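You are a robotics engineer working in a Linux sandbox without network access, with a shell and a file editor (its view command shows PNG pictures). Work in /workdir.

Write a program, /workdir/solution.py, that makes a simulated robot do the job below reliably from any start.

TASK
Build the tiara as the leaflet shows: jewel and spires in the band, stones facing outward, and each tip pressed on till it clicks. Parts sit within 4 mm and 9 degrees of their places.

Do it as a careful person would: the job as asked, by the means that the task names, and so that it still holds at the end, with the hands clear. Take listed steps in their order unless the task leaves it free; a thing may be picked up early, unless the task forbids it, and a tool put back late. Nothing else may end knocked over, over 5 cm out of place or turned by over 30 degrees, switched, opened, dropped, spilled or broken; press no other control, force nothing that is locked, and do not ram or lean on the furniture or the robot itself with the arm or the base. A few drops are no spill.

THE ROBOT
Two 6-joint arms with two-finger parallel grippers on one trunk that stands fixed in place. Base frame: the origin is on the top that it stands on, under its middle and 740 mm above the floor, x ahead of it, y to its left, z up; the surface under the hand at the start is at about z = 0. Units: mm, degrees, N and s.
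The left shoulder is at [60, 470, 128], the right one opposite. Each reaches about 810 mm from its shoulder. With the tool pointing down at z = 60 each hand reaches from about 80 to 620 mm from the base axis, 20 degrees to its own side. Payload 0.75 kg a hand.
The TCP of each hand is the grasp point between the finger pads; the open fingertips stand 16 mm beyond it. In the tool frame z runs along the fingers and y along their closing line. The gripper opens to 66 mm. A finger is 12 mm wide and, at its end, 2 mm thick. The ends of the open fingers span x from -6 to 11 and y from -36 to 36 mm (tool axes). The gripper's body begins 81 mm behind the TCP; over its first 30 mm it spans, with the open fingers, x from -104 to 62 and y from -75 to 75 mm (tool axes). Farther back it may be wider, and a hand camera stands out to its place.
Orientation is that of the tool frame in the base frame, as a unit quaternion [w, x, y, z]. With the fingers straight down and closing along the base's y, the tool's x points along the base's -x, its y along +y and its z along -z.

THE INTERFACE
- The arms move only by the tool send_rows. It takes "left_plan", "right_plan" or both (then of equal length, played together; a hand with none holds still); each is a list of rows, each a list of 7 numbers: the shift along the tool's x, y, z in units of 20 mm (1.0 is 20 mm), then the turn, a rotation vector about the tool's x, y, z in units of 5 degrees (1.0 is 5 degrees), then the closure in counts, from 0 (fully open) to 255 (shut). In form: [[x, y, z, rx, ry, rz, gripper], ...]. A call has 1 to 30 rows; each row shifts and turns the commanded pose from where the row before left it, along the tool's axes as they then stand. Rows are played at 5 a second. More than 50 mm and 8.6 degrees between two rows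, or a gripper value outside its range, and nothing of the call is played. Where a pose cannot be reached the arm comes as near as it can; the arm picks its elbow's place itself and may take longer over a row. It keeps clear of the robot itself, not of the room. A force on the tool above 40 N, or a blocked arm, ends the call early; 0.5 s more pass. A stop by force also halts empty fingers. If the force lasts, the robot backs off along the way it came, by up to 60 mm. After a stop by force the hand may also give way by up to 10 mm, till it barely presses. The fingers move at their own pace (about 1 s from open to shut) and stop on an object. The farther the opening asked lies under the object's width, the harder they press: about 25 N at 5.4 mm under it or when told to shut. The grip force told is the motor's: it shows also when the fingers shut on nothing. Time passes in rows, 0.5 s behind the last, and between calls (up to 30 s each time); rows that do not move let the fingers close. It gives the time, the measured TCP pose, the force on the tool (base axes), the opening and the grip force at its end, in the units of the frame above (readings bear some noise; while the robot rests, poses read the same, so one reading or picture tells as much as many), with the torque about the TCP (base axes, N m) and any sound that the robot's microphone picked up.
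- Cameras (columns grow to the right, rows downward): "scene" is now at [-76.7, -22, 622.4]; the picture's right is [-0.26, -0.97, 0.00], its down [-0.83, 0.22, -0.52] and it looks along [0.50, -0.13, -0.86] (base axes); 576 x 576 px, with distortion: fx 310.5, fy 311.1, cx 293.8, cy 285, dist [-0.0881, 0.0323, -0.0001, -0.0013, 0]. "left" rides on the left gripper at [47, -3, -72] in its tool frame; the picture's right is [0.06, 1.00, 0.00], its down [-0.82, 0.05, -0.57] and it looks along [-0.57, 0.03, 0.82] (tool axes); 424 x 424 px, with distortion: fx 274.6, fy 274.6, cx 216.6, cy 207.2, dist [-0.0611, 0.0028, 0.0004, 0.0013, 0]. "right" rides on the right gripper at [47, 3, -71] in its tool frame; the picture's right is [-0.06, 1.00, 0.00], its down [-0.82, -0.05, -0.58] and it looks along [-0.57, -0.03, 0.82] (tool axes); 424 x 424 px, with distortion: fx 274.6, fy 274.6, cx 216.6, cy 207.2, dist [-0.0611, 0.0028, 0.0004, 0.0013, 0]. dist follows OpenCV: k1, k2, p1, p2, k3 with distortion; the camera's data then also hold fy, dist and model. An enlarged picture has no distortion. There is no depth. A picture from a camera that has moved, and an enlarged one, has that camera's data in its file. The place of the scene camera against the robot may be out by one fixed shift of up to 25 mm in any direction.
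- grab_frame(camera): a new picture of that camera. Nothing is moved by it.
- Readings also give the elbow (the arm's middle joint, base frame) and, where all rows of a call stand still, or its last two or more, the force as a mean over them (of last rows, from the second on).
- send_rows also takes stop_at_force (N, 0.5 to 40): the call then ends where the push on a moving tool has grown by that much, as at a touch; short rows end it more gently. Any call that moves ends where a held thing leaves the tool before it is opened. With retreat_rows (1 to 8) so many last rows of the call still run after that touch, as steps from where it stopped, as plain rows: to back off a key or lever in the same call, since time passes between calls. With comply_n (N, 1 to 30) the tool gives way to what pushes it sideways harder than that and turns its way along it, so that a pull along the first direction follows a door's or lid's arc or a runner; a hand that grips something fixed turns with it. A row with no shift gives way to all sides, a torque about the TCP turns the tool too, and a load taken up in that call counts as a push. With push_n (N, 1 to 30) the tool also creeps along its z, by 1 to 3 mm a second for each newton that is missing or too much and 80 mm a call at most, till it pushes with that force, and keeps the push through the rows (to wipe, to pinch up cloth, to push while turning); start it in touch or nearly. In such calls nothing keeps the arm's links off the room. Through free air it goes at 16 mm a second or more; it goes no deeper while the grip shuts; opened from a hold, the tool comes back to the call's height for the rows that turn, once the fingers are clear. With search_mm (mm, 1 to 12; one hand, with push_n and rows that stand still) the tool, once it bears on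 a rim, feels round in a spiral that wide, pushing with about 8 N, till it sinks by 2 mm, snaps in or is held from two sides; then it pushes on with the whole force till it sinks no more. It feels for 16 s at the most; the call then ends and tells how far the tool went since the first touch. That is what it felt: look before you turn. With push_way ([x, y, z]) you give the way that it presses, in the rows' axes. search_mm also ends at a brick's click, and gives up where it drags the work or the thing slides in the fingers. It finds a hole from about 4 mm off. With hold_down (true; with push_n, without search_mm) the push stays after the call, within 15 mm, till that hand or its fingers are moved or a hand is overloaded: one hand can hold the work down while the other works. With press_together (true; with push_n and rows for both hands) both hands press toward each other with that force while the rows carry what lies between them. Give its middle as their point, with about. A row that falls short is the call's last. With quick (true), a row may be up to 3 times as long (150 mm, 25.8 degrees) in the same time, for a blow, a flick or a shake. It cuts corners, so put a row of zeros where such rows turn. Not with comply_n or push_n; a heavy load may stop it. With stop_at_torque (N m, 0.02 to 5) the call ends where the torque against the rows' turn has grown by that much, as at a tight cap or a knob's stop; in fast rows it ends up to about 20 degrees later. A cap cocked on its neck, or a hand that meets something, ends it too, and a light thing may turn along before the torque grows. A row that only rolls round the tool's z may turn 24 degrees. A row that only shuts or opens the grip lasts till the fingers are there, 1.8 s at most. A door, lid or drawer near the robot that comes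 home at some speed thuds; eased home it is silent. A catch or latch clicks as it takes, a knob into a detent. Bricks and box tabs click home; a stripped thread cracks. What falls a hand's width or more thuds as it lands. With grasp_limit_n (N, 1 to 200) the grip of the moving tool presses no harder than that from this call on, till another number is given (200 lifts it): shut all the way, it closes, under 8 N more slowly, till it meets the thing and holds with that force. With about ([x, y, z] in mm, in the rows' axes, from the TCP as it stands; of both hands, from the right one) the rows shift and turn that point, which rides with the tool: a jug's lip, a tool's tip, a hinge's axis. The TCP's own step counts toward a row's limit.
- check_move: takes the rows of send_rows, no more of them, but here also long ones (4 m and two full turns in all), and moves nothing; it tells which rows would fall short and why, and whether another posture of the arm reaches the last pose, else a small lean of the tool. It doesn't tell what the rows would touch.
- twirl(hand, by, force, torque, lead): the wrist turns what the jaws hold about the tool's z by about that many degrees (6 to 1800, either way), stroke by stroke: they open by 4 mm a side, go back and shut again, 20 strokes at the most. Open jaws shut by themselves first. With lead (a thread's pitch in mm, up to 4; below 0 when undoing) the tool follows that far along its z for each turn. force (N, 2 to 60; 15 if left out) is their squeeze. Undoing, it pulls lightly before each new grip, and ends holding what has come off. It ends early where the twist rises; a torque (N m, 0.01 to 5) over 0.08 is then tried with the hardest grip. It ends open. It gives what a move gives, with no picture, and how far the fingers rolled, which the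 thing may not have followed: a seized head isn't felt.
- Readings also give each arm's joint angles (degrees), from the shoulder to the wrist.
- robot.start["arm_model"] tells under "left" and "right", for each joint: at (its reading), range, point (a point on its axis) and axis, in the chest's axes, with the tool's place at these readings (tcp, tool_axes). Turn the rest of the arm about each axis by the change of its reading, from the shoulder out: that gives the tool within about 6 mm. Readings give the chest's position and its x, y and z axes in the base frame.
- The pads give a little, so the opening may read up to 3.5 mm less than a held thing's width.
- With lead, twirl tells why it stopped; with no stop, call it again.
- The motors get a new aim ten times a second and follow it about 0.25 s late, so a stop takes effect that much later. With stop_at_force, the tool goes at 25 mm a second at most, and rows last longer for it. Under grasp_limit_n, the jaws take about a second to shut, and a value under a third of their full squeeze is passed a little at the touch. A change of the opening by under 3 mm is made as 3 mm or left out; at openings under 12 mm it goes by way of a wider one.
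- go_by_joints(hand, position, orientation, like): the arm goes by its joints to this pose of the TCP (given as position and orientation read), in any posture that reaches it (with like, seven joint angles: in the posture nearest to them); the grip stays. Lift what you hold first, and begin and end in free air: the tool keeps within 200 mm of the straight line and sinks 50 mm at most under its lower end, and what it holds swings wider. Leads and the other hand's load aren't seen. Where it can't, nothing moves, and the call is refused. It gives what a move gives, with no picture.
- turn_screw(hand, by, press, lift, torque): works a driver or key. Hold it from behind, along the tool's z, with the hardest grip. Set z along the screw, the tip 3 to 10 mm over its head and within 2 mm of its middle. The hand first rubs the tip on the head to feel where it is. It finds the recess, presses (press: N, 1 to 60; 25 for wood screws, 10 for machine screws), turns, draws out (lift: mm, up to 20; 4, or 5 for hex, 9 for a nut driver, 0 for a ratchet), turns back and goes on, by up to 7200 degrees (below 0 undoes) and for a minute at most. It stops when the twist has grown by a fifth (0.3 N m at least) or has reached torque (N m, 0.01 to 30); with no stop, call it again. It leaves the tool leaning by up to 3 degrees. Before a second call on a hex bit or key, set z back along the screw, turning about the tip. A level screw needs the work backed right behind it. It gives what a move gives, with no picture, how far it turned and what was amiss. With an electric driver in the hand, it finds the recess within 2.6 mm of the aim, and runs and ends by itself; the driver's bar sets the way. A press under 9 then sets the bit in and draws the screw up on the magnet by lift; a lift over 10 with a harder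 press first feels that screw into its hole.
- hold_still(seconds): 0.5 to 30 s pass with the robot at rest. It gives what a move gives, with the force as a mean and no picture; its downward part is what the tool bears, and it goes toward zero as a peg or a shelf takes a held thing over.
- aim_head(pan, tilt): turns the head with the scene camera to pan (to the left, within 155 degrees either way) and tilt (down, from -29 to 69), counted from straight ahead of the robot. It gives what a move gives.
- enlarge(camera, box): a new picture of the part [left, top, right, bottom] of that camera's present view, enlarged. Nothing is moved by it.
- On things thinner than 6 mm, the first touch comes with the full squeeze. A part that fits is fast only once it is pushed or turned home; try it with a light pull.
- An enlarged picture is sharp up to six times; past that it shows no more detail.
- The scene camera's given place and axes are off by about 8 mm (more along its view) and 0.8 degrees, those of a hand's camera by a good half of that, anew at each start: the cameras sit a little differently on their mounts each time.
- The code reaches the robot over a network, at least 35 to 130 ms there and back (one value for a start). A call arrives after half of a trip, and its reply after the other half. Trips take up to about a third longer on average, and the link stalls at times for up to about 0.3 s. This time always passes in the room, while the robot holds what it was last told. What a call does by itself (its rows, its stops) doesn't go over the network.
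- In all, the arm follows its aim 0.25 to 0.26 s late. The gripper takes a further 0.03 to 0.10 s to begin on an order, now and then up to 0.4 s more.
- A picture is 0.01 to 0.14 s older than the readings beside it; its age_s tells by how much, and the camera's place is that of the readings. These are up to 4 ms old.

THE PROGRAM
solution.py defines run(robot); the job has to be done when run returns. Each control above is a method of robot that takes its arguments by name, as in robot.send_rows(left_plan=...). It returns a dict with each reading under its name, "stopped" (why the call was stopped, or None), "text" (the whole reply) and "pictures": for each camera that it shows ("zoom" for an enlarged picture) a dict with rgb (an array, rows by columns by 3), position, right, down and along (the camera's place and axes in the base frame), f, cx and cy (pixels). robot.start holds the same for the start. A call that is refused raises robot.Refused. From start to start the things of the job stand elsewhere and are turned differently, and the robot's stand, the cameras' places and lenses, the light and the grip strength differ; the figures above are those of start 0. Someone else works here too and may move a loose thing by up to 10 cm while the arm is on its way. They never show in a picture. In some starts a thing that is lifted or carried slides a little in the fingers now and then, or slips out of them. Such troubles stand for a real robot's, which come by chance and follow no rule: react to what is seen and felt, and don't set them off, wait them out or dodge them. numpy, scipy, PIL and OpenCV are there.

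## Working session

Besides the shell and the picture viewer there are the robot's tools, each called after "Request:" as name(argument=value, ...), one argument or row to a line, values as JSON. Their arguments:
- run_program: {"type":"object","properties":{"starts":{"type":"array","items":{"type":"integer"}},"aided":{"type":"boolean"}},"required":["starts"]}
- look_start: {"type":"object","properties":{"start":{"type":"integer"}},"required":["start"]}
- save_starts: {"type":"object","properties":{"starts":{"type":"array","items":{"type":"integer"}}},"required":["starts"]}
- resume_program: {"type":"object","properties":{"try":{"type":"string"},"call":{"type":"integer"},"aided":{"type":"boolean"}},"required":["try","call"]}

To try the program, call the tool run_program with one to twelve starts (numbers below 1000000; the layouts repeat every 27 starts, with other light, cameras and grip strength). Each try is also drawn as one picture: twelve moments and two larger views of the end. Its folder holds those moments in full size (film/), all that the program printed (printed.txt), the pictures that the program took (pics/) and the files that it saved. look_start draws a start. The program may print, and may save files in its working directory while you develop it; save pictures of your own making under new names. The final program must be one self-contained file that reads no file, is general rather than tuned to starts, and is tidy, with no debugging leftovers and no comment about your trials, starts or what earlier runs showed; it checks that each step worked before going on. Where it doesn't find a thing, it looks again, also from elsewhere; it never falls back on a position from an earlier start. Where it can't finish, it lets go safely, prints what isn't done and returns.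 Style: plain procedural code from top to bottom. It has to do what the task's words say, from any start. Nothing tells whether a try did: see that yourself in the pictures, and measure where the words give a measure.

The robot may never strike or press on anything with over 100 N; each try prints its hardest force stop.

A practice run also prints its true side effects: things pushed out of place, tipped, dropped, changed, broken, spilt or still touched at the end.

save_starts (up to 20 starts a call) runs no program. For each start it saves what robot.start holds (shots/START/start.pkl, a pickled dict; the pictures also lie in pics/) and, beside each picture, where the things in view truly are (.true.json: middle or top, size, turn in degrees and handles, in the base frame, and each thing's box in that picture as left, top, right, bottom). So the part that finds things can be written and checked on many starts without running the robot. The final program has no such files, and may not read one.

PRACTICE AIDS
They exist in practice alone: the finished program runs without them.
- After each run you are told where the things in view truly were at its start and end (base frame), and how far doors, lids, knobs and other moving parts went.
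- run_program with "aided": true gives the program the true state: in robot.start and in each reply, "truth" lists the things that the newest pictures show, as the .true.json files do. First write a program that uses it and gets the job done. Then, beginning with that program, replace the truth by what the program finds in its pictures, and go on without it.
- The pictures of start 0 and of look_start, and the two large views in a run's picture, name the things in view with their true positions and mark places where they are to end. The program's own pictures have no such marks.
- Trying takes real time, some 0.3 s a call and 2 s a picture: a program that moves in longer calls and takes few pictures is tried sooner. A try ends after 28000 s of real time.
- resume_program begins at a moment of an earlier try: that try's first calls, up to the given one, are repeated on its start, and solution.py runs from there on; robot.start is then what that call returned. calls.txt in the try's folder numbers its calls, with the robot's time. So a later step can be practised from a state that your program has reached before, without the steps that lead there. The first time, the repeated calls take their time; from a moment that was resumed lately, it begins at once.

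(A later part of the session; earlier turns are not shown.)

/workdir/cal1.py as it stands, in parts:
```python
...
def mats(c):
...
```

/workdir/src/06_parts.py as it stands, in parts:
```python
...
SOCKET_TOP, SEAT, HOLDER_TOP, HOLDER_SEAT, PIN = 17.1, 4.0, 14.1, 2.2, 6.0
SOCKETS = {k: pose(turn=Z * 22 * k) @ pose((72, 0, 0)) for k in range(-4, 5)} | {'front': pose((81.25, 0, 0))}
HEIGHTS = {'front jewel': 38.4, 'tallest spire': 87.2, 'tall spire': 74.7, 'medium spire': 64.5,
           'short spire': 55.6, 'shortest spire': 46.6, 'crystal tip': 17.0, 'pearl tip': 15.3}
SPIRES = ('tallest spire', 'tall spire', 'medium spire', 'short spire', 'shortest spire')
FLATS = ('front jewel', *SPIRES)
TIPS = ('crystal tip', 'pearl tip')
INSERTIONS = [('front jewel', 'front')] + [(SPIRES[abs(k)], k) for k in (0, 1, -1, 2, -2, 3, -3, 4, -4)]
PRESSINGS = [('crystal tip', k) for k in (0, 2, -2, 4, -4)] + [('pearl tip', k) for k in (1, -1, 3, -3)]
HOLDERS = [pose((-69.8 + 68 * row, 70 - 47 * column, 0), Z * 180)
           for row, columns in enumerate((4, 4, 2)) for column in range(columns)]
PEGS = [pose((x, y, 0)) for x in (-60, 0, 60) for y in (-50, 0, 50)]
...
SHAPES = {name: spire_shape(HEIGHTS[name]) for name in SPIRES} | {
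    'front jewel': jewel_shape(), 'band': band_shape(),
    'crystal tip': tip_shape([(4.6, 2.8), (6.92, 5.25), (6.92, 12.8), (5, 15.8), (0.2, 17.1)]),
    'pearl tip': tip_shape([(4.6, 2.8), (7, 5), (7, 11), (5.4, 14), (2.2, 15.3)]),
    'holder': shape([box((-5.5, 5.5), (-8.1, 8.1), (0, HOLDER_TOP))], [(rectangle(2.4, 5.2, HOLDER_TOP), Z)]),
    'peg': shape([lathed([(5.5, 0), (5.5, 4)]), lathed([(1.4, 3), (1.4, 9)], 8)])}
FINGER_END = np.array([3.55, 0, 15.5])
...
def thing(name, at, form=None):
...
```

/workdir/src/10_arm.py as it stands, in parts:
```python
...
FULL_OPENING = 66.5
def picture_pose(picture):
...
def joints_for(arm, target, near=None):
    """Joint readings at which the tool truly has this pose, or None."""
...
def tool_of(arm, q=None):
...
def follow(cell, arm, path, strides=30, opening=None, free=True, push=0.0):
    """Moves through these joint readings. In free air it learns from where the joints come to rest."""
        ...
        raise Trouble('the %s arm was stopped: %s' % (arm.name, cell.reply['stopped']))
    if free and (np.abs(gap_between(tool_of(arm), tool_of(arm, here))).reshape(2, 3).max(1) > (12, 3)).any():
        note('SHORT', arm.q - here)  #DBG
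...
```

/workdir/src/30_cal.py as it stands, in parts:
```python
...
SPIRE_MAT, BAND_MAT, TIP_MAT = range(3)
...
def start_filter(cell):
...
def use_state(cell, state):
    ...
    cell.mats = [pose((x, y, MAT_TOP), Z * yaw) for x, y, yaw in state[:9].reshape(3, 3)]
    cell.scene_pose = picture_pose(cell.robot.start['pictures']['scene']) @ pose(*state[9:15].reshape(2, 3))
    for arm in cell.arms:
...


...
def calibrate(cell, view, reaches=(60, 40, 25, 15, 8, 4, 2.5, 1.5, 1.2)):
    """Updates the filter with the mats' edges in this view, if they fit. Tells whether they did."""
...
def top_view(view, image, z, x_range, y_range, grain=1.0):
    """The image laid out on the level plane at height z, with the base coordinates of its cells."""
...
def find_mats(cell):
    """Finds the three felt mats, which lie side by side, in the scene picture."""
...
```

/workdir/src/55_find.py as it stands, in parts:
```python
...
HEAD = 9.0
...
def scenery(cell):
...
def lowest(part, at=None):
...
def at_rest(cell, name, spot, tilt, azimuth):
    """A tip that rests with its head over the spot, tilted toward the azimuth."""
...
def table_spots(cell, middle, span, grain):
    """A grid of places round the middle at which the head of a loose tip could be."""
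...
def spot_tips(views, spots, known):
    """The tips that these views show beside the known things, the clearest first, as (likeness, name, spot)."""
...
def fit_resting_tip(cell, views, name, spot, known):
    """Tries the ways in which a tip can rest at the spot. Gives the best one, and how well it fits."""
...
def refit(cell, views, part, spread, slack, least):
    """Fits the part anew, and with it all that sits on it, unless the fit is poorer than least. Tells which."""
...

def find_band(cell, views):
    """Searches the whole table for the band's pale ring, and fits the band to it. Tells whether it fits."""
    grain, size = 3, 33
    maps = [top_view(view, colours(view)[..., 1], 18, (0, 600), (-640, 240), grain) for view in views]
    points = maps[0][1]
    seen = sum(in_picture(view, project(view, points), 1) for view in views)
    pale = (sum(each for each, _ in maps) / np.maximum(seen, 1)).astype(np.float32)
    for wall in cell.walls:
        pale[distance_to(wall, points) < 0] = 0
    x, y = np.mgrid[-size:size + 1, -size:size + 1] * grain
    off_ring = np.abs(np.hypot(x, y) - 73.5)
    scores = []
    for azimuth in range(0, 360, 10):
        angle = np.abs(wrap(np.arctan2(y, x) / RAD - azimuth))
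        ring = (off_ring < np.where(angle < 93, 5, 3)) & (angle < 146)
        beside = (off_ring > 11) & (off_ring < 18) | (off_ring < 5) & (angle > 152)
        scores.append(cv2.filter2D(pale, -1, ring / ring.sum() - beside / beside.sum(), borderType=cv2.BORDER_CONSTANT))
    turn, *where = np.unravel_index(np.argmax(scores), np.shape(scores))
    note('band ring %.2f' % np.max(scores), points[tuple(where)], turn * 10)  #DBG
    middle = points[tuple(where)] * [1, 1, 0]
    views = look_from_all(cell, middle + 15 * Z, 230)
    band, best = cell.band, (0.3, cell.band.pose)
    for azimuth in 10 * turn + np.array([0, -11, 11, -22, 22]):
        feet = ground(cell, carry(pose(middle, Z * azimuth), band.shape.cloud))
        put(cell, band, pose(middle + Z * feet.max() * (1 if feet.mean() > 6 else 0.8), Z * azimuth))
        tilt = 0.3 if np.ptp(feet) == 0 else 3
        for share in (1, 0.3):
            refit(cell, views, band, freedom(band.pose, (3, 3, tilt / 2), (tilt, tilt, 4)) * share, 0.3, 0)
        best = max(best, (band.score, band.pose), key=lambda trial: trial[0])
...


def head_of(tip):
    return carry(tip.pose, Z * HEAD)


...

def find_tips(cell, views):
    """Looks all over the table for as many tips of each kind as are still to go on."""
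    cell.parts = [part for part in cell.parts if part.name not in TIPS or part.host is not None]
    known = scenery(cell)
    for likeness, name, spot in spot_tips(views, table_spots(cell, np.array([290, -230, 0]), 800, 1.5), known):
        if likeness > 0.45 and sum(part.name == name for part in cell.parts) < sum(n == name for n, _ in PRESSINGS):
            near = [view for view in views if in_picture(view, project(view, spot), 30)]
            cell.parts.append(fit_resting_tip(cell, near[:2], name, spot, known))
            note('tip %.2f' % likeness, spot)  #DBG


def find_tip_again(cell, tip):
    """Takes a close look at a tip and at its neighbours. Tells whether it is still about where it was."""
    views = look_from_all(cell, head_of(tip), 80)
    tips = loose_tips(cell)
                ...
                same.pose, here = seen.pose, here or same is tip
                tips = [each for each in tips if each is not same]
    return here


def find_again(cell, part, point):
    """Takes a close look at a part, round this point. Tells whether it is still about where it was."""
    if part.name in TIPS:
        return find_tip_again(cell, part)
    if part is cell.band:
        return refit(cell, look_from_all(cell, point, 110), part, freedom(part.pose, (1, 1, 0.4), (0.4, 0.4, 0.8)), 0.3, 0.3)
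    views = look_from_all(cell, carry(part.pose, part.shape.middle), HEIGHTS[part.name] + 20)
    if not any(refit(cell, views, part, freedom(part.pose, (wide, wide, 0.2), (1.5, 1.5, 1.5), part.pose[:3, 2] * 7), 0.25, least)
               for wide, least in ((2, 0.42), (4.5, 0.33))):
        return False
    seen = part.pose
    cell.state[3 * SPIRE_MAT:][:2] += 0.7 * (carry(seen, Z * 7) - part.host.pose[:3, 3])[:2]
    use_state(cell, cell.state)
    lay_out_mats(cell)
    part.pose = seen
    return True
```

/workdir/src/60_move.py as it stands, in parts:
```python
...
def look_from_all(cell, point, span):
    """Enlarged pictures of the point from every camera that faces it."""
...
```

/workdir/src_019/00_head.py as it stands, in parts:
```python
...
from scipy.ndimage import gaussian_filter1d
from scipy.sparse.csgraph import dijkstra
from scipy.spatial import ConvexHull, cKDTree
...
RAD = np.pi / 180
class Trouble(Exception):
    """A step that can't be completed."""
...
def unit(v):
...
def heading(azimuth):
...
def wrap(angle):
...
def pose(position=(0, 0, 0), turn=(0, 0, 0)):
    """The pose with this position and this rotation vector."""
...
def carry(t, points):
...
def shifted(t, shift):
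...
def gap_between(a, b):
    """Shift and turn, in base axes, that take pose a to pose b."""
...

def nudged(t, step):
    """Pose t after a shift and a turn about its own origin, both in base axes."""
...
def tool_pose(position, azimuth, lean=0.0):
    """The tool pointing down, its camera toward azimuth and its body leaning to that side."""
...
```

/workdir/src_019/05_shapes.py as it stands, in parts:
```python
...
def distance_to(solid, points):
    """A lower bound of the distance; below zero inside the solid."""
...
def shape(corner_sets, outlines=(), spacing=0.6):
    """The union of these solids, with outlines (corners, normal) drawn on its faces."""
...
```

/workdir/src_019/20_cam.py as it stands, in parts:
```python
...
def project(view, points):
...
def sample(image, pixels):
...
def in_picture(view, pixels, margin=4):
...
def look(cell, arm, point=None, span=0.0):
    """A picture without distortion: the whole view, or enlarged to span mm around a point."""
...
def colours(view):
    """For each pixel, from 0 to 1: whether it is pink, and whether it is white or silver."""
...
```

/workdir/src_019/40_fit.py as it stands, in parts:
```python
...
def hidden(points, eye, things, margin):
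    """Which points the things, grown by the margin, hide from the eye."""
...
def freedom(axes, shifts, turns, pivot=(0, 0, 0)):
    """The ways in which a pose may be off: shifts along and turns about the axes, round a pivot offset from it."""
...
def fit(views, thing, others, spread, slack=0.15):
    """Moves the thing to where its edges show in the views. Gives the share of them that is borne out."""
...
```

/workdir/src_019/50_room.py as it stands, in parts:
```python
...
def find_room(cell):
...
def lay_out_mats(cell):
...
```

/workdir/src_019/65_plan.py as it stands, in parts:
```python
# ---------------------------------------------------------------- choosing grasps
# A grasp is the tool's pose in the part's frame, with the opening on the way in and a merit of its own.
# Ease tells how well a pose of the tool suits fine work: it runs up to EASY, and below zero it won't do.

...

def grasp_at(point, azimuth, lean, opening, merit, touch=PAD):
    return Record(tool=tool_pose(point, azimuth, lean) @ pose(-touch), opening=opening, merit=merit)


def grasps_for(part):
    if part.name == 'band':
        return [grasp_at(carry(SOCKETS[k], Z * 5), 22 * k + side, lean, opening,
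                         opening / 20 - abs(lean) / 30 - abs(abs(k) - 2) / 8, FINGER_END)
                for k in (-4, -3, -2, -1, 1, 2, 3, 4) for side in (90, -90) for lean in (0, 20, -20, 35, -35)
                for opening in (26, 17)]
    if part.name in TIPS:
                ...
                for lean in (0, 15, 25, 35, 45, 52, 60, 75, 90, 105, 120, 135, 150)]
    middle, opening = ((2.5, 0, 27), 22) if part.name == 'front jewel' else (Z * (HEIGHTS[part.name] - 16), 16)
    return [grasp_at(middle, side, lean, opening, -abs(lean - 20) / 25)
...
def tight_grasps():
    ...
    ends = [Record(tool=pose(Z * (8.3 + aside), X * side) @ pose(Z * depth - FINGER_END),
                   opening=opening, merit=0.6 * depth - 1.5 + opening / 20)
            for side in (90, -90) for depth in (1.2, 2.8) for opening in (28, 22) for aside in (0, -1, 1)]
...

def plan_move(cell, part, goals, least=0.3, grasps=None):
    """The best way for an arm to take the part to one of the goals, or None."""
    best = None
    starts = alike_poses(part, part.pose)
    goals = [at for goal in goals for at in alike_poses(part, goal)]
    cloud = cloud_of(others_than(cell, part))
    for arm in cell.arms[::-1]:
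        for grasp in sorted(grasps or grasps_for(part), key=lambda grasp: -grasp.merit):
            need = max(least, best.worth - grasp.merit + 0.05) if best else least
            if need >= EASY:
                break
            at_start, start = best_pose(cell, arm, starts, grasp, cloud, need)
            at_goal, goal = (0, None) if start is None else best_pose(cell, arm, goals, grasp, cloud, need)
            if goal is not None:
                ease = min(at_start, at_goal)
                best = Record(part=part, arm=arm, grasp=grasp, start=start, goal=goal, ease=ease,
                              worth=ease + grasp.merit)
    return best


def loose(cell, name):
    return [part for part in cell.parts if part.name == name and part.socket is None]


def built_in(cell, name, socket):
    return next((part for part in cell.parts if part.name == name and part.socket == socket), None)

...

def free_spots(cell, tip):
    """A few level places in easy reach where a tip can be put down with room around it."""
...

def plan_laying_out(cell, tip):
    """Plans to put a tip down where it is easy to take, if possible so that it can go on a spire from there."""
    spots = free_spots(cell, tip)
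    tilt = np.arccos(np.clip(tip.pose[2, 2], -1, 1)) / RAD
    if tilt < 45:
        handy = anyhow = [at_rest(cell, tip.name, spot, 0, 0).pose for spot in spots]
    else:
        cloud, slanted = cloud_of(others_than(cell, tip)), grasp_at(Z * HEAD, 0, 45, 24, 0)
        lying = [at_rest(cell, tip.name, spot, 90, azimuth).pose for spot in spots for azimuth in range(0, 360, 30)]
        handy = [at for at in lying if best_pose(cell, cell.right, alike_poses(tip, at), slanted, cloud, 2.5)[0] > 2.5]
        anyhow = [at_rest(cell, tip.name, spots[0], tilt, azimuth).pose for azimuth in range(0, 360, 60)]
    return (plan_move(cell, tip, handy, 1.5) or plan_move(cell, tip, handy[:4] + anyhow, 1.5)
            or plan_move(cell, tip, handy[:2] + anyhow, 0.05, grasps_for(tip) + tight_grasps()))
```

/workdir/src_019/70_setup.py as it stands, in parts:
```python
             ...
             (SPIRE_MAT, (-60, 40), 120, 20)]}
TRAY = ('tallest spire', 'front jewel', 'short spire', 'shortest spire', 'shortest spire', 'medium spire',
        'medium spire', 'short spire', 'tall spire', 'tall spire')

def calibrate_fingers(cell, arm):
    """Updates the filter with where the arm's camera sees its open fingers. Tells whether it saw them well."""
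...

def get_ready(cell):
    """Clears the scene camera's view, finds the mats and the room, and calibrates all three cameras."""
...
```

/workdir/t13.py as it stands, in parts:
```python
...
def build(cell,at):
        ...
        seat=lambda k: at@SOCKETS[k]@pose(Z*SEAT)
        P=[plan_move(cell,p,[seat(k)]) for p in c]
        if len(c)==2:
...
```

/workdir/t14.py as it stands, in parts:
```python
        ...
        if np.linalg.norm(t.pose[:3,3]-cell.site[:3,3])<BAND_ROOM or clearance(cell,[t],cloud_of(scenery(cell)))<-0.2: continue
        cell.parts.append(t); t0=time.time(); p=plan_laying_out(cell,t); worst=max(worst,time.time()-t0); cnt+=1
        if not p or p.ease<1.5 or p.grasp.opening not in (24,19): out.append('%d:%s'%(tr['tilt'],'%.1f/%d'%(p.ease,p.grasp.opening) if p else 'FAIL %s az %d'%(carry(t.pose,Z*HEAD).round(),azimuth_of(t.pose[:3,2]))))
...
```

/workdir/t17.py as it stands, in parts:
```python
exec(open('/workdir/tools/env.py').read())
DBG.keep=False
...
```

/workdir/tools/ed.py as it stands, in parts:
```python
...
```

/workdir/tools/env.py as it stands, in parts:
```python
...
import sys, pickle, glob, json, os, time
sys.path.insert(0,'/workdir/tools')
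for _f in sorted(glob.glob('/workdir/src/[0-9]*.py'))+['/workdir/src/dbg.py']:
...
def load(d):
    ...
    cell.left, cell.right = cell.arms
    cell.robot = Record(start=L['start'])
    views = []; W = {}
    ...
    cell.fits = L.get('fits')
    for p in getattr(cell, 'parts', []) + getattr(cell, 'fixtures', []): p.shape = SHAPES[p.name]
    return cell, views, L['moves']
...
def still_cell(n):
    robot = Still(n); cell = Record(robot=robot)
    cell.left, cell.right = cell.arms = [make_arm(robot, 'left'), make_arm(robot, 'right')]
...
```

```bash
cd /workdir && export OMP_NUM_THREADS=1; python - <<'E'
import sys; sys.path.insert(0,'tools')
from ed import *
sub('00',"from scipy.sparse","from scipy.optimize import linear_sum_assignment\nfrom scipy.sparse")
# ---- finding
func('55','find_band','''
def find_band(cell, views):
    """Looks for the band where it was, else all over the table by its pale ring. Tells whether it was found."""
    band, best = cell.band, (0.28, None)
    if not band.missing:
        spread = freedom(band.pose, (2, 2, 0.3), (0.2, 0.2, 2))
        if refit(cell, look_from_all(cell, band.pose[:3, 3] + 15 * Z, 230), band, spread, 0.3, 0.27):
            best = (band.score + 0.02, band.pose)
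    if best[0] < 0.36:
        x, y = np.mgrid[-33:34, -33:34] * 3.0
        off_ring, kernels = np.abs(np.hypot(x, y) - 73.5), []
        for azimuth in range(0, 360, 10):
            angle = np.abs(wrap(np.arctan2(y, x) / RAD - azimuth))
            kernels.append(((off_ring < np.where(angle < 93, 5, 3)) & (angle < 146),
                            (off_ring > 11) & (off_ring < 18) | (off_ring < 5) & (angle > 152)))
        (middle, turn), before = likely_places(cell, views, [], 18, 3, kernels, 1)[0], band.pose
        views = look_from_all(cell, middle + 15 * Z, 230)
        for azimuth in turn + np.array([0, -11, 11, -22, 22]):
            feet = ground(cell, carry(pose(middle, Z * azimuth), band.shape.cloud))
            put(cell, band, pose(middle + Z * feet.max() * (1 if feet.mean() > 6 else 0.8), Z * azimuth))
            tilt = 0.3 if np.ptp(feet) == 0 else 3
            for share in (1, 0.3):
                refit(cell, views, band, freedom(band.pose, (3, 3, tilt / 2), (tilt, tilt, 4)) * share, 0.3, 0)
            best = max(best, (band.score, band.pose), key=lambda trial: trial[0])
        put(cell, band, before if best[1] is None else best[1])
    band.missing = best[1] is None
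    return not band.missing
''')
sub('55','def find_band(','''def likely_places(cell, views, known, height, grain, kernels, count):
    """The spots and azimuths at which the table, seen from above, looks most like a piece of jewellery.

    There is a kernel for each of some even azimuths: the cells that the piece covers, and cells beside it.
    """
    shade, seen = 0, 0
    for view in views:
        colour, points = top_view(view, colours(view).sum(2), height, (0, 600), (-640, 280), grain)
        inside = in_picture(view, project(view, points), 1)
        inside[inside] = ~hidden(points[inside], view.pose[:3, 3], known + view.limbs, 1.5)
        shade, seen = shade + colour * inside, seen + inside
    for wall in cell.walls:
        seen[distance_to(wall, points) < 0] = 0
    shade = np.where(seen > 0, shade / np.maximum(seen, 1), 0.15).astype(np.float32)
    scores = np.array([cv2.filter2D(shade, -1, covered / covered.sum() - beside / beside.sum())
                       for covered, beside in kernels])
    places = []
    for _ in range(count):
        turn, *where = np.unravel_index(scores.argmax(), scores.shape)
        spot = points[tuple(where)]
        places.append((spot * [1, 1, 0], 360 * turn / len(kernels)))
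        note('likely %.2f' % scores.max(), *places[-1])  #DBG
        scores[:, np.linalg.norm(points - spot, axis=2) < 16] = -1
    return places


def find_band(''')
sub('55','def head_of(','''def flat_parts(cell):
    return [part for part in cell.parts if part.name in FLATS]


def free_holders(cell):
    return [each for each in cell.fixtures if each.name == 'holder'
            and not any(part.host is each and not part.missing for part in cell.parts)]


def look_at_part(cell, part):
    return look_from_all(cell, carry(part.pose, part.shape.middle), max(HEIGHTS[part.name] + 20, 64))


def leeway(part, shift, rise=0.2):
    """The ways in which a part that stands in a slot or on a pin may be off."""
    return freedom(part.pose, (shift, shift, rise), (1.5, 1.5, 1.5), part.pose[:3, 2] * 7)


def turn_to_stones(cell, views, part):
    """Turns the noted pose of a spire round if the pictures show its stones on the other face."""
    vote = 0
    for view in views:
        eye = view.pose[:3, 3]
        squareness = unit(eye - carry(part.pose, part.shape.middle)) @ part.pose[:3, 0]
        heights = np.linspace(18, HEIGHTS[part.name] - 10, 16)[:, None]
        points = carry(part.pose, heights * Z + 3 * np.sign(squareness) * X)
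        pixels = project(view, points)
        seen = in_picture(view, pixels) & ~hidden(points, eye, others_than(cell, part) + view.limbs, 1)
        if abs(squareness) > 0.3:
            vote += squareness * (sample(colours(view)[..., 0], pixels) - 0.22) @ seen
    note('stones %.1f' % vote)  #DBG
    if vote < 0:
        part.pose = part.pose @ pose(turn=Z * 180)


def find_standing(cell, parts, seats):
    """Looks for these flat parts at these seats, each given as (host, pose), and notes those that it finds."""
    scores, trials = np.zeros((len(parts), len(seats))), {}
    known = others_than(cell, *parts)
    for k, (_, at) in enumerate(seats):
        views = look_from_all(cell, carry(at, Z * 42), 115)
        for name in {part.name for part in parts}:
            trial = trials[name, k] = thing(name, at)
            trial.views = views
            scores[[part.name == name for part in parts], k] = fit(views, trial, known, leeway(trial, 1.3), 0.25)
    for index, k in zip(*linear_sum_assignment(-scores)):
        note('STANDING', parts[index].name, k, '%.2f' % scores[index, k], np.sort(scores[:, k])[-4:])  #DBG
        if scores[index, k] > 0.33:
            part, trial = parts[index], trials[parts[index].name, k]
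            put(cell, part, trial.pose)
            part.host, part.socket, part.missing = seats[k][0], None, False
            turn_to_stones(cell, trial.views, part)


def lying(cell, name, spot, azimuth, stones_up):
    """A flat part that lies with its middle over the spot and its top toward the azimuth."""
    part = thing(name, pose(spot, Z * azimuth) @ pose(turn=Y * 90) @ pose(-Z * HEIGHTS[name] / 2, Z * 180 * stones_up))
    part.pose = shifted(part.pose, Z * (ground(cell, spot) - lowest(part)))
    return part


def lying_leeway(part, shift):
    return freedom(part.pose, (shift * 0.7, shift, shift), np.array([1.5, 2.5, 4]) * shift,
                   part.pose[:3, 2] * HEIGHTS[part.name] / 2)


def find_lying(cell, views, part):
    """Looks all over the table for a flat part that has fallen, and notes where it lies."""
    x, y = np.mgrid[-28:29, -28:29] * 2.0
    known, kernels, best = others_than(cell, part), [], None
    for azimuth in range(0, 360, 8):
        cells = carry(pose(Z * HEIGHTS[part.name] / 2, X * azimuth), np.dstack([0 * x, -y, x]))
        distance = np.min([distance_to(solid, cells * [1, -1, 1]) for solid in part.shape.solids], axis=0)
        kernels.append((distance < 0, (distance > 3) & (distance < 8)))
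    for spot, azimuth in likely_places(cell, views, known, 7, 2, kernels, 7):
        close = look_from_all(cell, spot + 7 * Z, HEIGHTS[part.name] + 45)
        close += [view for view in views if view.arm and in_picture(view, project(view, spot), 60)][-2:]
        for turn, stones_up in ((0, False), (180, False), (0, True), (180, True)):
            trial = lying(cell, part.name, spot, azimuth + turn, stones_up)
            for shift in (3, 1):
                trial.score = fit(close, trial, known, lying_leeway(trial, shift), 0.3)
            if trial.score > (best.score if best else 0.34):
                best, best.views = trial, close
    if best:
        put(cell, part, best.pose)
        part.host, part.socket, part.missing = None, None, False
        turn_to_stones(cell, best.views, part)
        note('LYING', part.name, '%.2f' % best.score, carry(part.pose, part.shape.middle), part.pose[:3, 2], part.pose[2, 0])  #DBG


def find_flat_parts(cell, views):
    """Checks that the jewel and the spires stand where they were noted, and looks for those that don't."""
    for part in flat_parts(cell):
        part.missing = part.host is None or not refit(cell, look_at_part(cell, part), part, leeway(part, 1.3, 0.6), 0.3, 0.27)
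    missing = [part for part in flat_parts(cell) if part.missing]
    if missing:
        find_standing(cell, missing, [(each, each.pose @ pose(Z * HOLDER_SEAT)) for each in free_holders(cell)])
    for name, socket in INSERTIONS:
        parts = [part for part in missing if part.missing and part.name == name and part.socket in (None, socket)]
        if parts and not built_in(cell, name, socket):
            find_standing(cell, parts[:1], [(cell.band, seat_in(cell, socket))])
    for part in missing:
        if part.missing:
            find_lying(cell, views, part)
    for part in flat_parts(cell):
        if part.host is cell.band and not part.missing:
            part.socket = next((socket for name, socket in INSERTIONS
                                if name == part.name and is_near(part.pose, seat_in(cell, socket), 3.5, 8)), None)


def head_of(''')
sub('00',"def nudged(",'''def is_near(a, b, shift, turn):
    """Whether two poses differ by less than this shift and this turn."""
    return (np.linalg.norm(gap_between(a, b).reshape(2, 3), axis=1) < (shift, turn)).all()


def nudged(''')
sub('10',"(np.abs(gap_between(tool_of(arm), tool_of(arm, here))).reshape(2, 3).max(1) > (12, 3)).any()","not is_near(tool_of(arm), tool_of(arm, here), 14, 3.5)")
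func('55','find_tips','''
def find_tips(cell, views):
    """Looks all over the table for as many tips of each kind as are still to go on."""
    cell.parts = [part for part in cell.parts if part.name not in TIPS or part.host is not None]
    known = scenery(cell)
    found = spot_tips(views, table_spots(cell, np.array([290, -190, 0]), 900, 1.5), known)
    found = [(likeness * 0.7 ** sum(np.linalg.norm(spot - dud) < 9 for dud in cell.duds), name, spot)
             for likeness, name, spot in found]
    for likeness, name, spot in sorted(found, key=lambda tip: -tip[0]):
        if likeness > 0.45 and lack_of(cell, name):
            near = [view for view in views if in_picture(view, project(view, spot), 30)]
            cell.parts.append(fit_resting_tip(cell, near[:2] + near[2:][-1:], name, spot, known))
            note('tip %.2f' % likeness, spot)  #DBG
''')
sub('55','def find_tips(','''def lack_of(cell, name):
    """How many tips of this kind have not been found."""
    return sum(wanted == name for wanted, _ in PRESSINGS) - sum(part.name == name for part in cell.parts)


def find_tips(''')
sub('55',"                tips = [each for each in tips if each is not same]\n","                tips = [each for each in tips if each is not same]\n    if not here:\n        cell.duds.append(head_of(tip))\n")
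func('55','find_again','''
def find_again(cell, part, point):
    """Takes a close look at a part, round this point. Tells whether it is still about where it was."""
    if part is cell.band:
        spread = freedom(part.pose, (1, 1, 0.4), (0.4, 0.4, 0.8))
        return refit(cell, look_from_all(cell, point, 110), part, spread, 0.3, 0.3)
    if part.name in TIPS and part.host is None:
        return find_tip_again(cell, part)
    views = look_at_part(cell, part)
    if part.host is None:
        here = all(refit(cell, views, part, lying_leeway(part, shift), 0.25, 0.33) for shift in (1.8, 0.7))
        turn_to_stones(cell, views, part)
        return here
    if not any(refit(cell, views, part, leeway(part, shift), 0.25, least) for shift, least in ((2, 0.42), (4.5, 0.33))):
        return False
    if part.host.name == 'holder':
        seen = part.pose
        cell.state[3 * SPIRE_MAT:][:2] += 0.7 * (carry(seen, Z * 7) - part.host.pose[:3, 3])[:2]
        use_state(cell, cell.state)
        lay_out_mats(cell)
        part.pose = seen
    return True
''')
# ---- planning
sub('65',"opening=opening, merit=merit)\n\n\ndef grasps_for","opening=opening, merit=merit, sink=sink)\n\n\n"+'''def edge_grasps(part):
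    """Grasps by the edges for a flat part that lies: the fingers' lower corners go down beside it."""
    up, blade = np.sign(part.pose[2, 0]), HEIGHTS[part.name] - PIN - 13.8
    stations = [(26, 24.8, 0)] if part.name == 'front jewel' else \\
        [(13.8 + 0.39 * blade, 21, 0), (13.8 + 0.7 * blade, 16, -0.8)]
    return [grasp_at((up * (5 * abs(np.cos(slant * RAD)) - 1), 0, z - 3.5 * np.sin(2 * slant * RAD)),
                     90 - 90 * up * side, side * slant, width + room, merit + room / 8 + min(slant, 180 - slant) / 40,
                     FINGER_END, 2.0)
            for z, width, merit in stations + [(6, 9.2, -1.5)] for side in (1, -1) for room in (10, 6)
            for slant in (35, 45, 55, 62, 75, 90, 110, 130)]


def grasps_for''')
sub('65',"merit, touch=PAD):","merit, touch=PAD, sink=0.0):")
sub('65',"merit=0.6 * depth - 1.5 + opening / 20)","merit=0.6 * depth - 1.5 + opening / 20, sink=0.0)")
sub('65',"# A grasp is the tool's pose in the part's frame, with the opening on the way in and a merit of its own.\n","# A grasp is the tool's pose in the part's frame, with the opening on the way in, a merit of its own\n# and how much deeper the fingers may sink if the table lets them.\n")
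sub('65','''        return [grasp_at(carry(SOCKETS[k], Z * 5), 22 * k + side, lean, opening,
                         opening / 20 - abs(lean) / 30 - abs(abs(k) - 2) / 8, FINGER_END)
                for k in (-4, -3, -2, -1, 1, 2, 3, 4) for side in (90, -90) for lean in (0, 20, -20, 35, -35)
                for opening in (26, 17)]''','''        walls = [(22 * k, 72, 5, -abs(abs(k) - 2) / 8) for k in (-4, -3, -2, -1, 1, 2, 3, 4)] + \\
            [(azimuth, 73.5, 3.5, -2) for azimuth in (-111, 111)]
        return [grasp_at(radius * heading(azimuth) + z * Z, azimuth + side, lean, opening,
                         merit + opening / 20 - abs(lean) / 30, FINGER_END)
                for azimuth, radius, z, merit in walls for side in (90, -90) for lean in (0, 20, -20, 35, -35)
                for opening in (26, 17)]''')
sub('65',"    middle, opening = ((2.5","    if abs(part.pose[2, 2]) < 0.8:\n        return edge_grasps(part)\n    middle, opening = ((2.5")
func('65','plan_move','''
def plan_move(cell, part, goals, least=0.3, grasps=None):
    """The best way for an arm to take the part to one of the goals, or None. After setbacks it varies its choice."""
    best = None
    starts = alike_poses(part, part.pose)
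    goals = [at for goal in goals for at in alike_poses(part, goal)]
    cloud = cloud_of(others_than(cell, part))
    around = np.vstack([cloud, cloud_of(with_guests(cell, part)[1:])])
    grasps = grasps or grasps_for(part)
    for arm in cell.arms[::-1]:
        whims = np.random.default_rng([cell.setbacks, len(arm.name)]).normal(size=len(grasps))
        merits = [grasp.merit for grasp in grasps] + whims * 0.6 * np.clip(cell.setbacks - 1, 0, 2)
        for k in np.argsort(-merits):
            need = max(least, best.worth - merits[k] + 0.05) if best else least
            if need >= EASY:
                break
            at_start, start = best_pose(cell, arm, starts, grasps[k], around, need)
            at_goal, goal = (0, None) if start is None else best_pose(cell, arm, goals, grasps[k], cloud, need)
            if goal is not None:
                ease = min(at_start, at_goal)
                best = Record(part=part, arm=arm, grasp=grasps[k], start=start, goal=goal, ease=ease,
                              worth=ease + merits[k])
    return best
''')
sub('65',"part.name == name and part.socket is None]","part.name == name and part.socket is None and not part.missing]")
sub('65',"next((part for part in cell.parts if part.name == name and part.socket == socket), None)","next((part for part in cell.parts if part.name == name and part.socket == socket and not part.missing), None)")
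func('65','free_spots','''
def free_spots(cell, part, middle, span):
    """A few level places near the middle where the part can be put down with room around it."""
    radius = HEIGHTS[part.name] / 2 + 8
    spots = table_spots(cell, middle, span, 10)
    rims = np.array([spots + radius * heading(azimuth) for azimuth in range(0, 360, 45)])
    spots = spots[(np.ptp(ground(cell, rims), axis=0) == 0)
                  & np.all([distance_to(wall, rims).min(0) > 15 for wall in cell.walls], axis=0)
                  & (np.linalg.norm(spots - cell.site[:3, 3], axis=1) > BAND_ROOM + radius)]
    room = cKDTree(cloud_of(others_than(cell, part))[:, :2]).query(spots[:, :2])[0]
    merits = np.minimum(room, radius + 16) - 0.08 * np.linalg.norm(spots - middle, axis=1) - 99 * (room < radius)
    chosen = []
    for spot in spots[np.argsort(-merits)]:
        if len(chosen) < 3 and all(np.linalg.norm(spot - other) > 2 * radius for other in chosen):
            chosen.append(spot)
    return chosen


def plan_standing_up(cell, part):
    """Plans to put a flat part that lies into a free holder."""
    seats = [holder.pose @ pose(Z * HOLDER_SEAT, Z * turn) for holder in free_holders(cell) for turn in (0, 180)]
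    return plan_move(cell, part, seats, 0.3 if part.laid_out else 1.2)


def plan_laying_flat(cell, part):
    """Plans to put a flat part down so that it can be stood up from there."""
    now, handy = part.pose, []
    rests = [lying(cell, part.name, spot, azimuth, now[2, 0] > 0).pose
             for spot in free_spots(cell, part, cell.mats[SPIRE_MAT][:3, 3] * [0.8, 1, 0] - 60 * Y, 620)
             for azimuth in range(0, 360, 40)]
    for part.pose in rests:
        plan = plan_standing_up(cell, part)
        if plan and plan.ease > 1.8:
            handy.append(part.pose)
    part.pose = now
    return plan_move(cell, part, handy, 1.0) or plan_move(cell, part, handy + rests, 0.05)
''')
func('65','plan_laying_out','''
def plan_laying_out(cell, tip):
    """Plans to put a tip down where it is easy to take, if possible so that it can go on a spire from there."""
    spots = free_spots(cell, tip, cell.right.links[0][:3, 3] * [1, 1, 0] + 300 * heading(27), 340)
    tilt = np.arccos(np.clip(tip.pose[2, 2], -1, 1)) / RAD
    cloud, slanted = cloud_of(others_than(cell, tip)), grasp_at(Z * HEAD, 0, 45, 24, 0)
    if tilt < 45:
        handy = [at_rest(cell, tip.name, spot, 0, 0).pose for spot in spots]
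    else:
        flat = [at_rest(cell, tip.name, spot, 90, azimuth).pose for spot in spots for azimuth in range(0, 360, 30)]
        handy = [at for at in flat if best_pose(cell, cell.right, alike_poses(tip, at), slanted, cloud, 2.5)[0] > 2.5]
    anyhow = [at_rest(cell, tip.name, spot, tilt, azimuth).pose
              for spot in spots[:1] + free_spots(cell, tip, 230 * X, 300)[:1] for azimuth in range(0, 360, 60)]
    return (plan_move(cell, tip, handy, 1.5) or plan_move(cell, tip, handy[:4] + anyhow[:6], 1.5)
            or plan_move(cell, tip, handy[:2] + anyhow, 0.05, grasps_for(tip) + tight_grasps()))
''')
E
python - <<'E'
s=open('/workdir/src/70_setup.py').read()
a=s.index("TRAY = ("); b=s.index("def calibrate_fingers")
s=s[:a]+"\n\n"+s[b:]
s=s[:s.index("def get_ready")]+'''def find_workplace(cell):
    """Finds the mats and the room with the scene camera, turning the head if need be."""
    for aim in (None, (-22, 58), (-12, 52), (-30, 64)):
        if aim:
            cell.robot.aim_head(pan=aim[0], tilt=aim[1])
            cell.scene_given = picture_pose(cell.robot.grab_frame(camera='scene')['pictures']['scene'])
        start_filter(cell)
        if find_mats(cell):
            for mat in range(3):
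                calibrate(cell, look(cell, None, cell.mats[mat][:3, 3], 330))
            if find_room(cell):
                return
    raise Trouble('the mats and the leaflet were not found')


def get_ready(cell):
    """Clears the scene camera's view, finds the mats and the room, and calibrates all three cameras."""
    for arm, y in ((cell.left, 400), (cell.right, -410)):
        path = [arm.q - [0, 7, 0, 0, 0, 0], joints_for(arm, tool_pose((310, y, 240), 180))]
        follow(cell, arm, path, 32, FULL_OPENING, free=False)
    find_workplace(cell)
    cell.fixtures = [thing('holder', np.eye(4)) for _ in HOLDERS] + [thing('peg', np.eye(4)) for _ in PEGS]
    for arm in cell.arms:
        lay_out_mats(cell)
        cell.parts = [thing(SPIRES[0], holder.pose) for holder in free_holders(cell)]      # stand-ins, to keep clear of
        survey(cell, arm)
        find_room(cell)
    cell.band = thing('band', NOWHERE)
    cell.band.missing = True
    cell.parts = [cell.band] + [thing(name, NOWHERE) for name, _ in INSERTIONS]
'''
open('/workdir/src/70_setup.py','w').write(s)
import sys; sys.path.insert(0,'/workdir/tools')
from ed import *
sub('30',"picture_pose(cell.robot.start['pictures']['scene']) @","cell.scene_given @")
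sub('06',"HOLDERS = [","NOWHERE = pose(-500 * Z)\nHOLDERS = [")
sub('/workdir/tools/env.py',"cell.robot = Record(start=L['start'])","cell.robot = Record(start=L['start']); cell.scene_given = getattr(cell, 'scene_given', picture_pose(L['start']['pictures']['scene'])); cell.setbacks = 0; cell.duds = []")
sub('/workdir/tools/env.py',"p.shape = SHAPES[p.name]","p.shape = SHAPES[p.name]; p.missing = getattr(p, 'missing', False)")
sub('/workdir/tools/env.py',"cell = Record(robot=robot)","cell = Record(robot=robot, scene_given=picture_pose(robot.start['pictures']['scene']), setbacks=0, duds=[])")
E
cat t13.py | head -30; cat t14.py
```

```text
exec(open('tools/env.py').read())
def make(n):
    cell=still_cell(n); cell.parts=[]
    T=truth(n); ok=find_mats(cell); ok2=ok and find_room(cell)
    if not ok2: return None
    cell.fixtures = [thing('holder', np.eye(4)) for _ in HOLDERS] + [thing('peg', np.eye(4)) for _ in PEGS]
    cell.parts = [thing(name, pose(Z * HOLDER_SEAT)) for name in TRAY]
    for part, holder in zip(cell.parts, cell.fixtures): part.host = holder
    lay_out_mats(cell); return cell
SL=[('front jewel','front')]+[(SPIRES[abs(k)],k) for k in (0,1,-1,2,-2,3,-3,4,-4)]
def build(cell,at):
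    saved=[(p.pose,p.host) for p in cell.parts]; band=thing('band',at); cell.parts.append(band); out=[]
    for name,k in SL:
        c=[p for p in cell.parts if p.name==name and p.host is not band]
        seat=lambda k: at@SOCKETS[k]@pose(Z*SEAT)
        P=[plan_move(cell,p,[seat(k)]) for p in c]
        if len(c)==2:
            Q=[plan_move(cell,p,[seat(-k)]) for p in c[::-1]]
            i=np.argmax([min(a.worth if a else -9,b.worth if b else -9) for a,b in zip(P,Q)])
        else: i=0
        out.append('%s%.1f'%(P[i].arm.name[0],P[i].ease) if P[i] else ' ---')
        c[i].pose,c[i].host=seat(k),band
    cell.parts.pop()
    for p,(a,h) in zip(cell.parts,saved): p.pose,p.host=a,h
    return out
if __name__=='__main__':
  for n in map(int,sys.argv[1:]):
    cell=make(n)
    if cell is None: print(n,'no cell'); continue
    m=cell.mats[BAND_MAT][:3,3]; print(n,m.round(),cell.mats[0][:3,3].round())
exec(open('t13.py').read().split("if __name__")[0])
rng=np.random.default_rng(int(sys.argv[1]))
for n in map(int,sys.argv[1:]):
    cell=make(n)
    if cell is None: print(n,'no cell'); continue
    m=cell.mats[BAND_MAT][:3,3]; cell.site=pose(m+[-15,10,.1],Z*210); cell.band=thing('band',cell.site); cell.parts.append(cell.band)
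    for name,k in INSERTIONS:
        p=loose(cell,name)[0]; p.pose,p.socket,p.host=seat_in(cell,k),k,cell.band
    T=[t for t in truth(n) if t['name'].endswith('tip')]; out=[]; cnt=0; worst=0
    for tr in T*3:
        t=at_rest(cell,tr['name'],np.array(tr['centre'],float)+[*rng.normal(size=2)*6,0],tr['tilt'],rng.uniform(0,360))
        if np.linalg.norm(t.pose[:3,3]-cell.site[:3,3])<BAND_ROOM or clearance(cell,[t],cloud_of(scenery(cell)))<-0.2: continue
        cell.parts.append(t); t0=time.time(); p=plan_laying_out(cell,t); worst=max(worst,time.time()-t0); cnt+=1
        if not p or p.ease<1.5 or p.grasp.opening not in (24,19): out.append('%d:%s'%(tr['tilt'],'%.1f/%d'%(p.ease,p.grasp.opening) if p else 'FAIL %s az %d'%(carry(t.pose,Z*HEAD).round(),azimuth_of(t.pose[:3,2]))))
        cell.parts.pop()
    print(n,cnt,'%.0fs'%worst,*out,flush=True)
```

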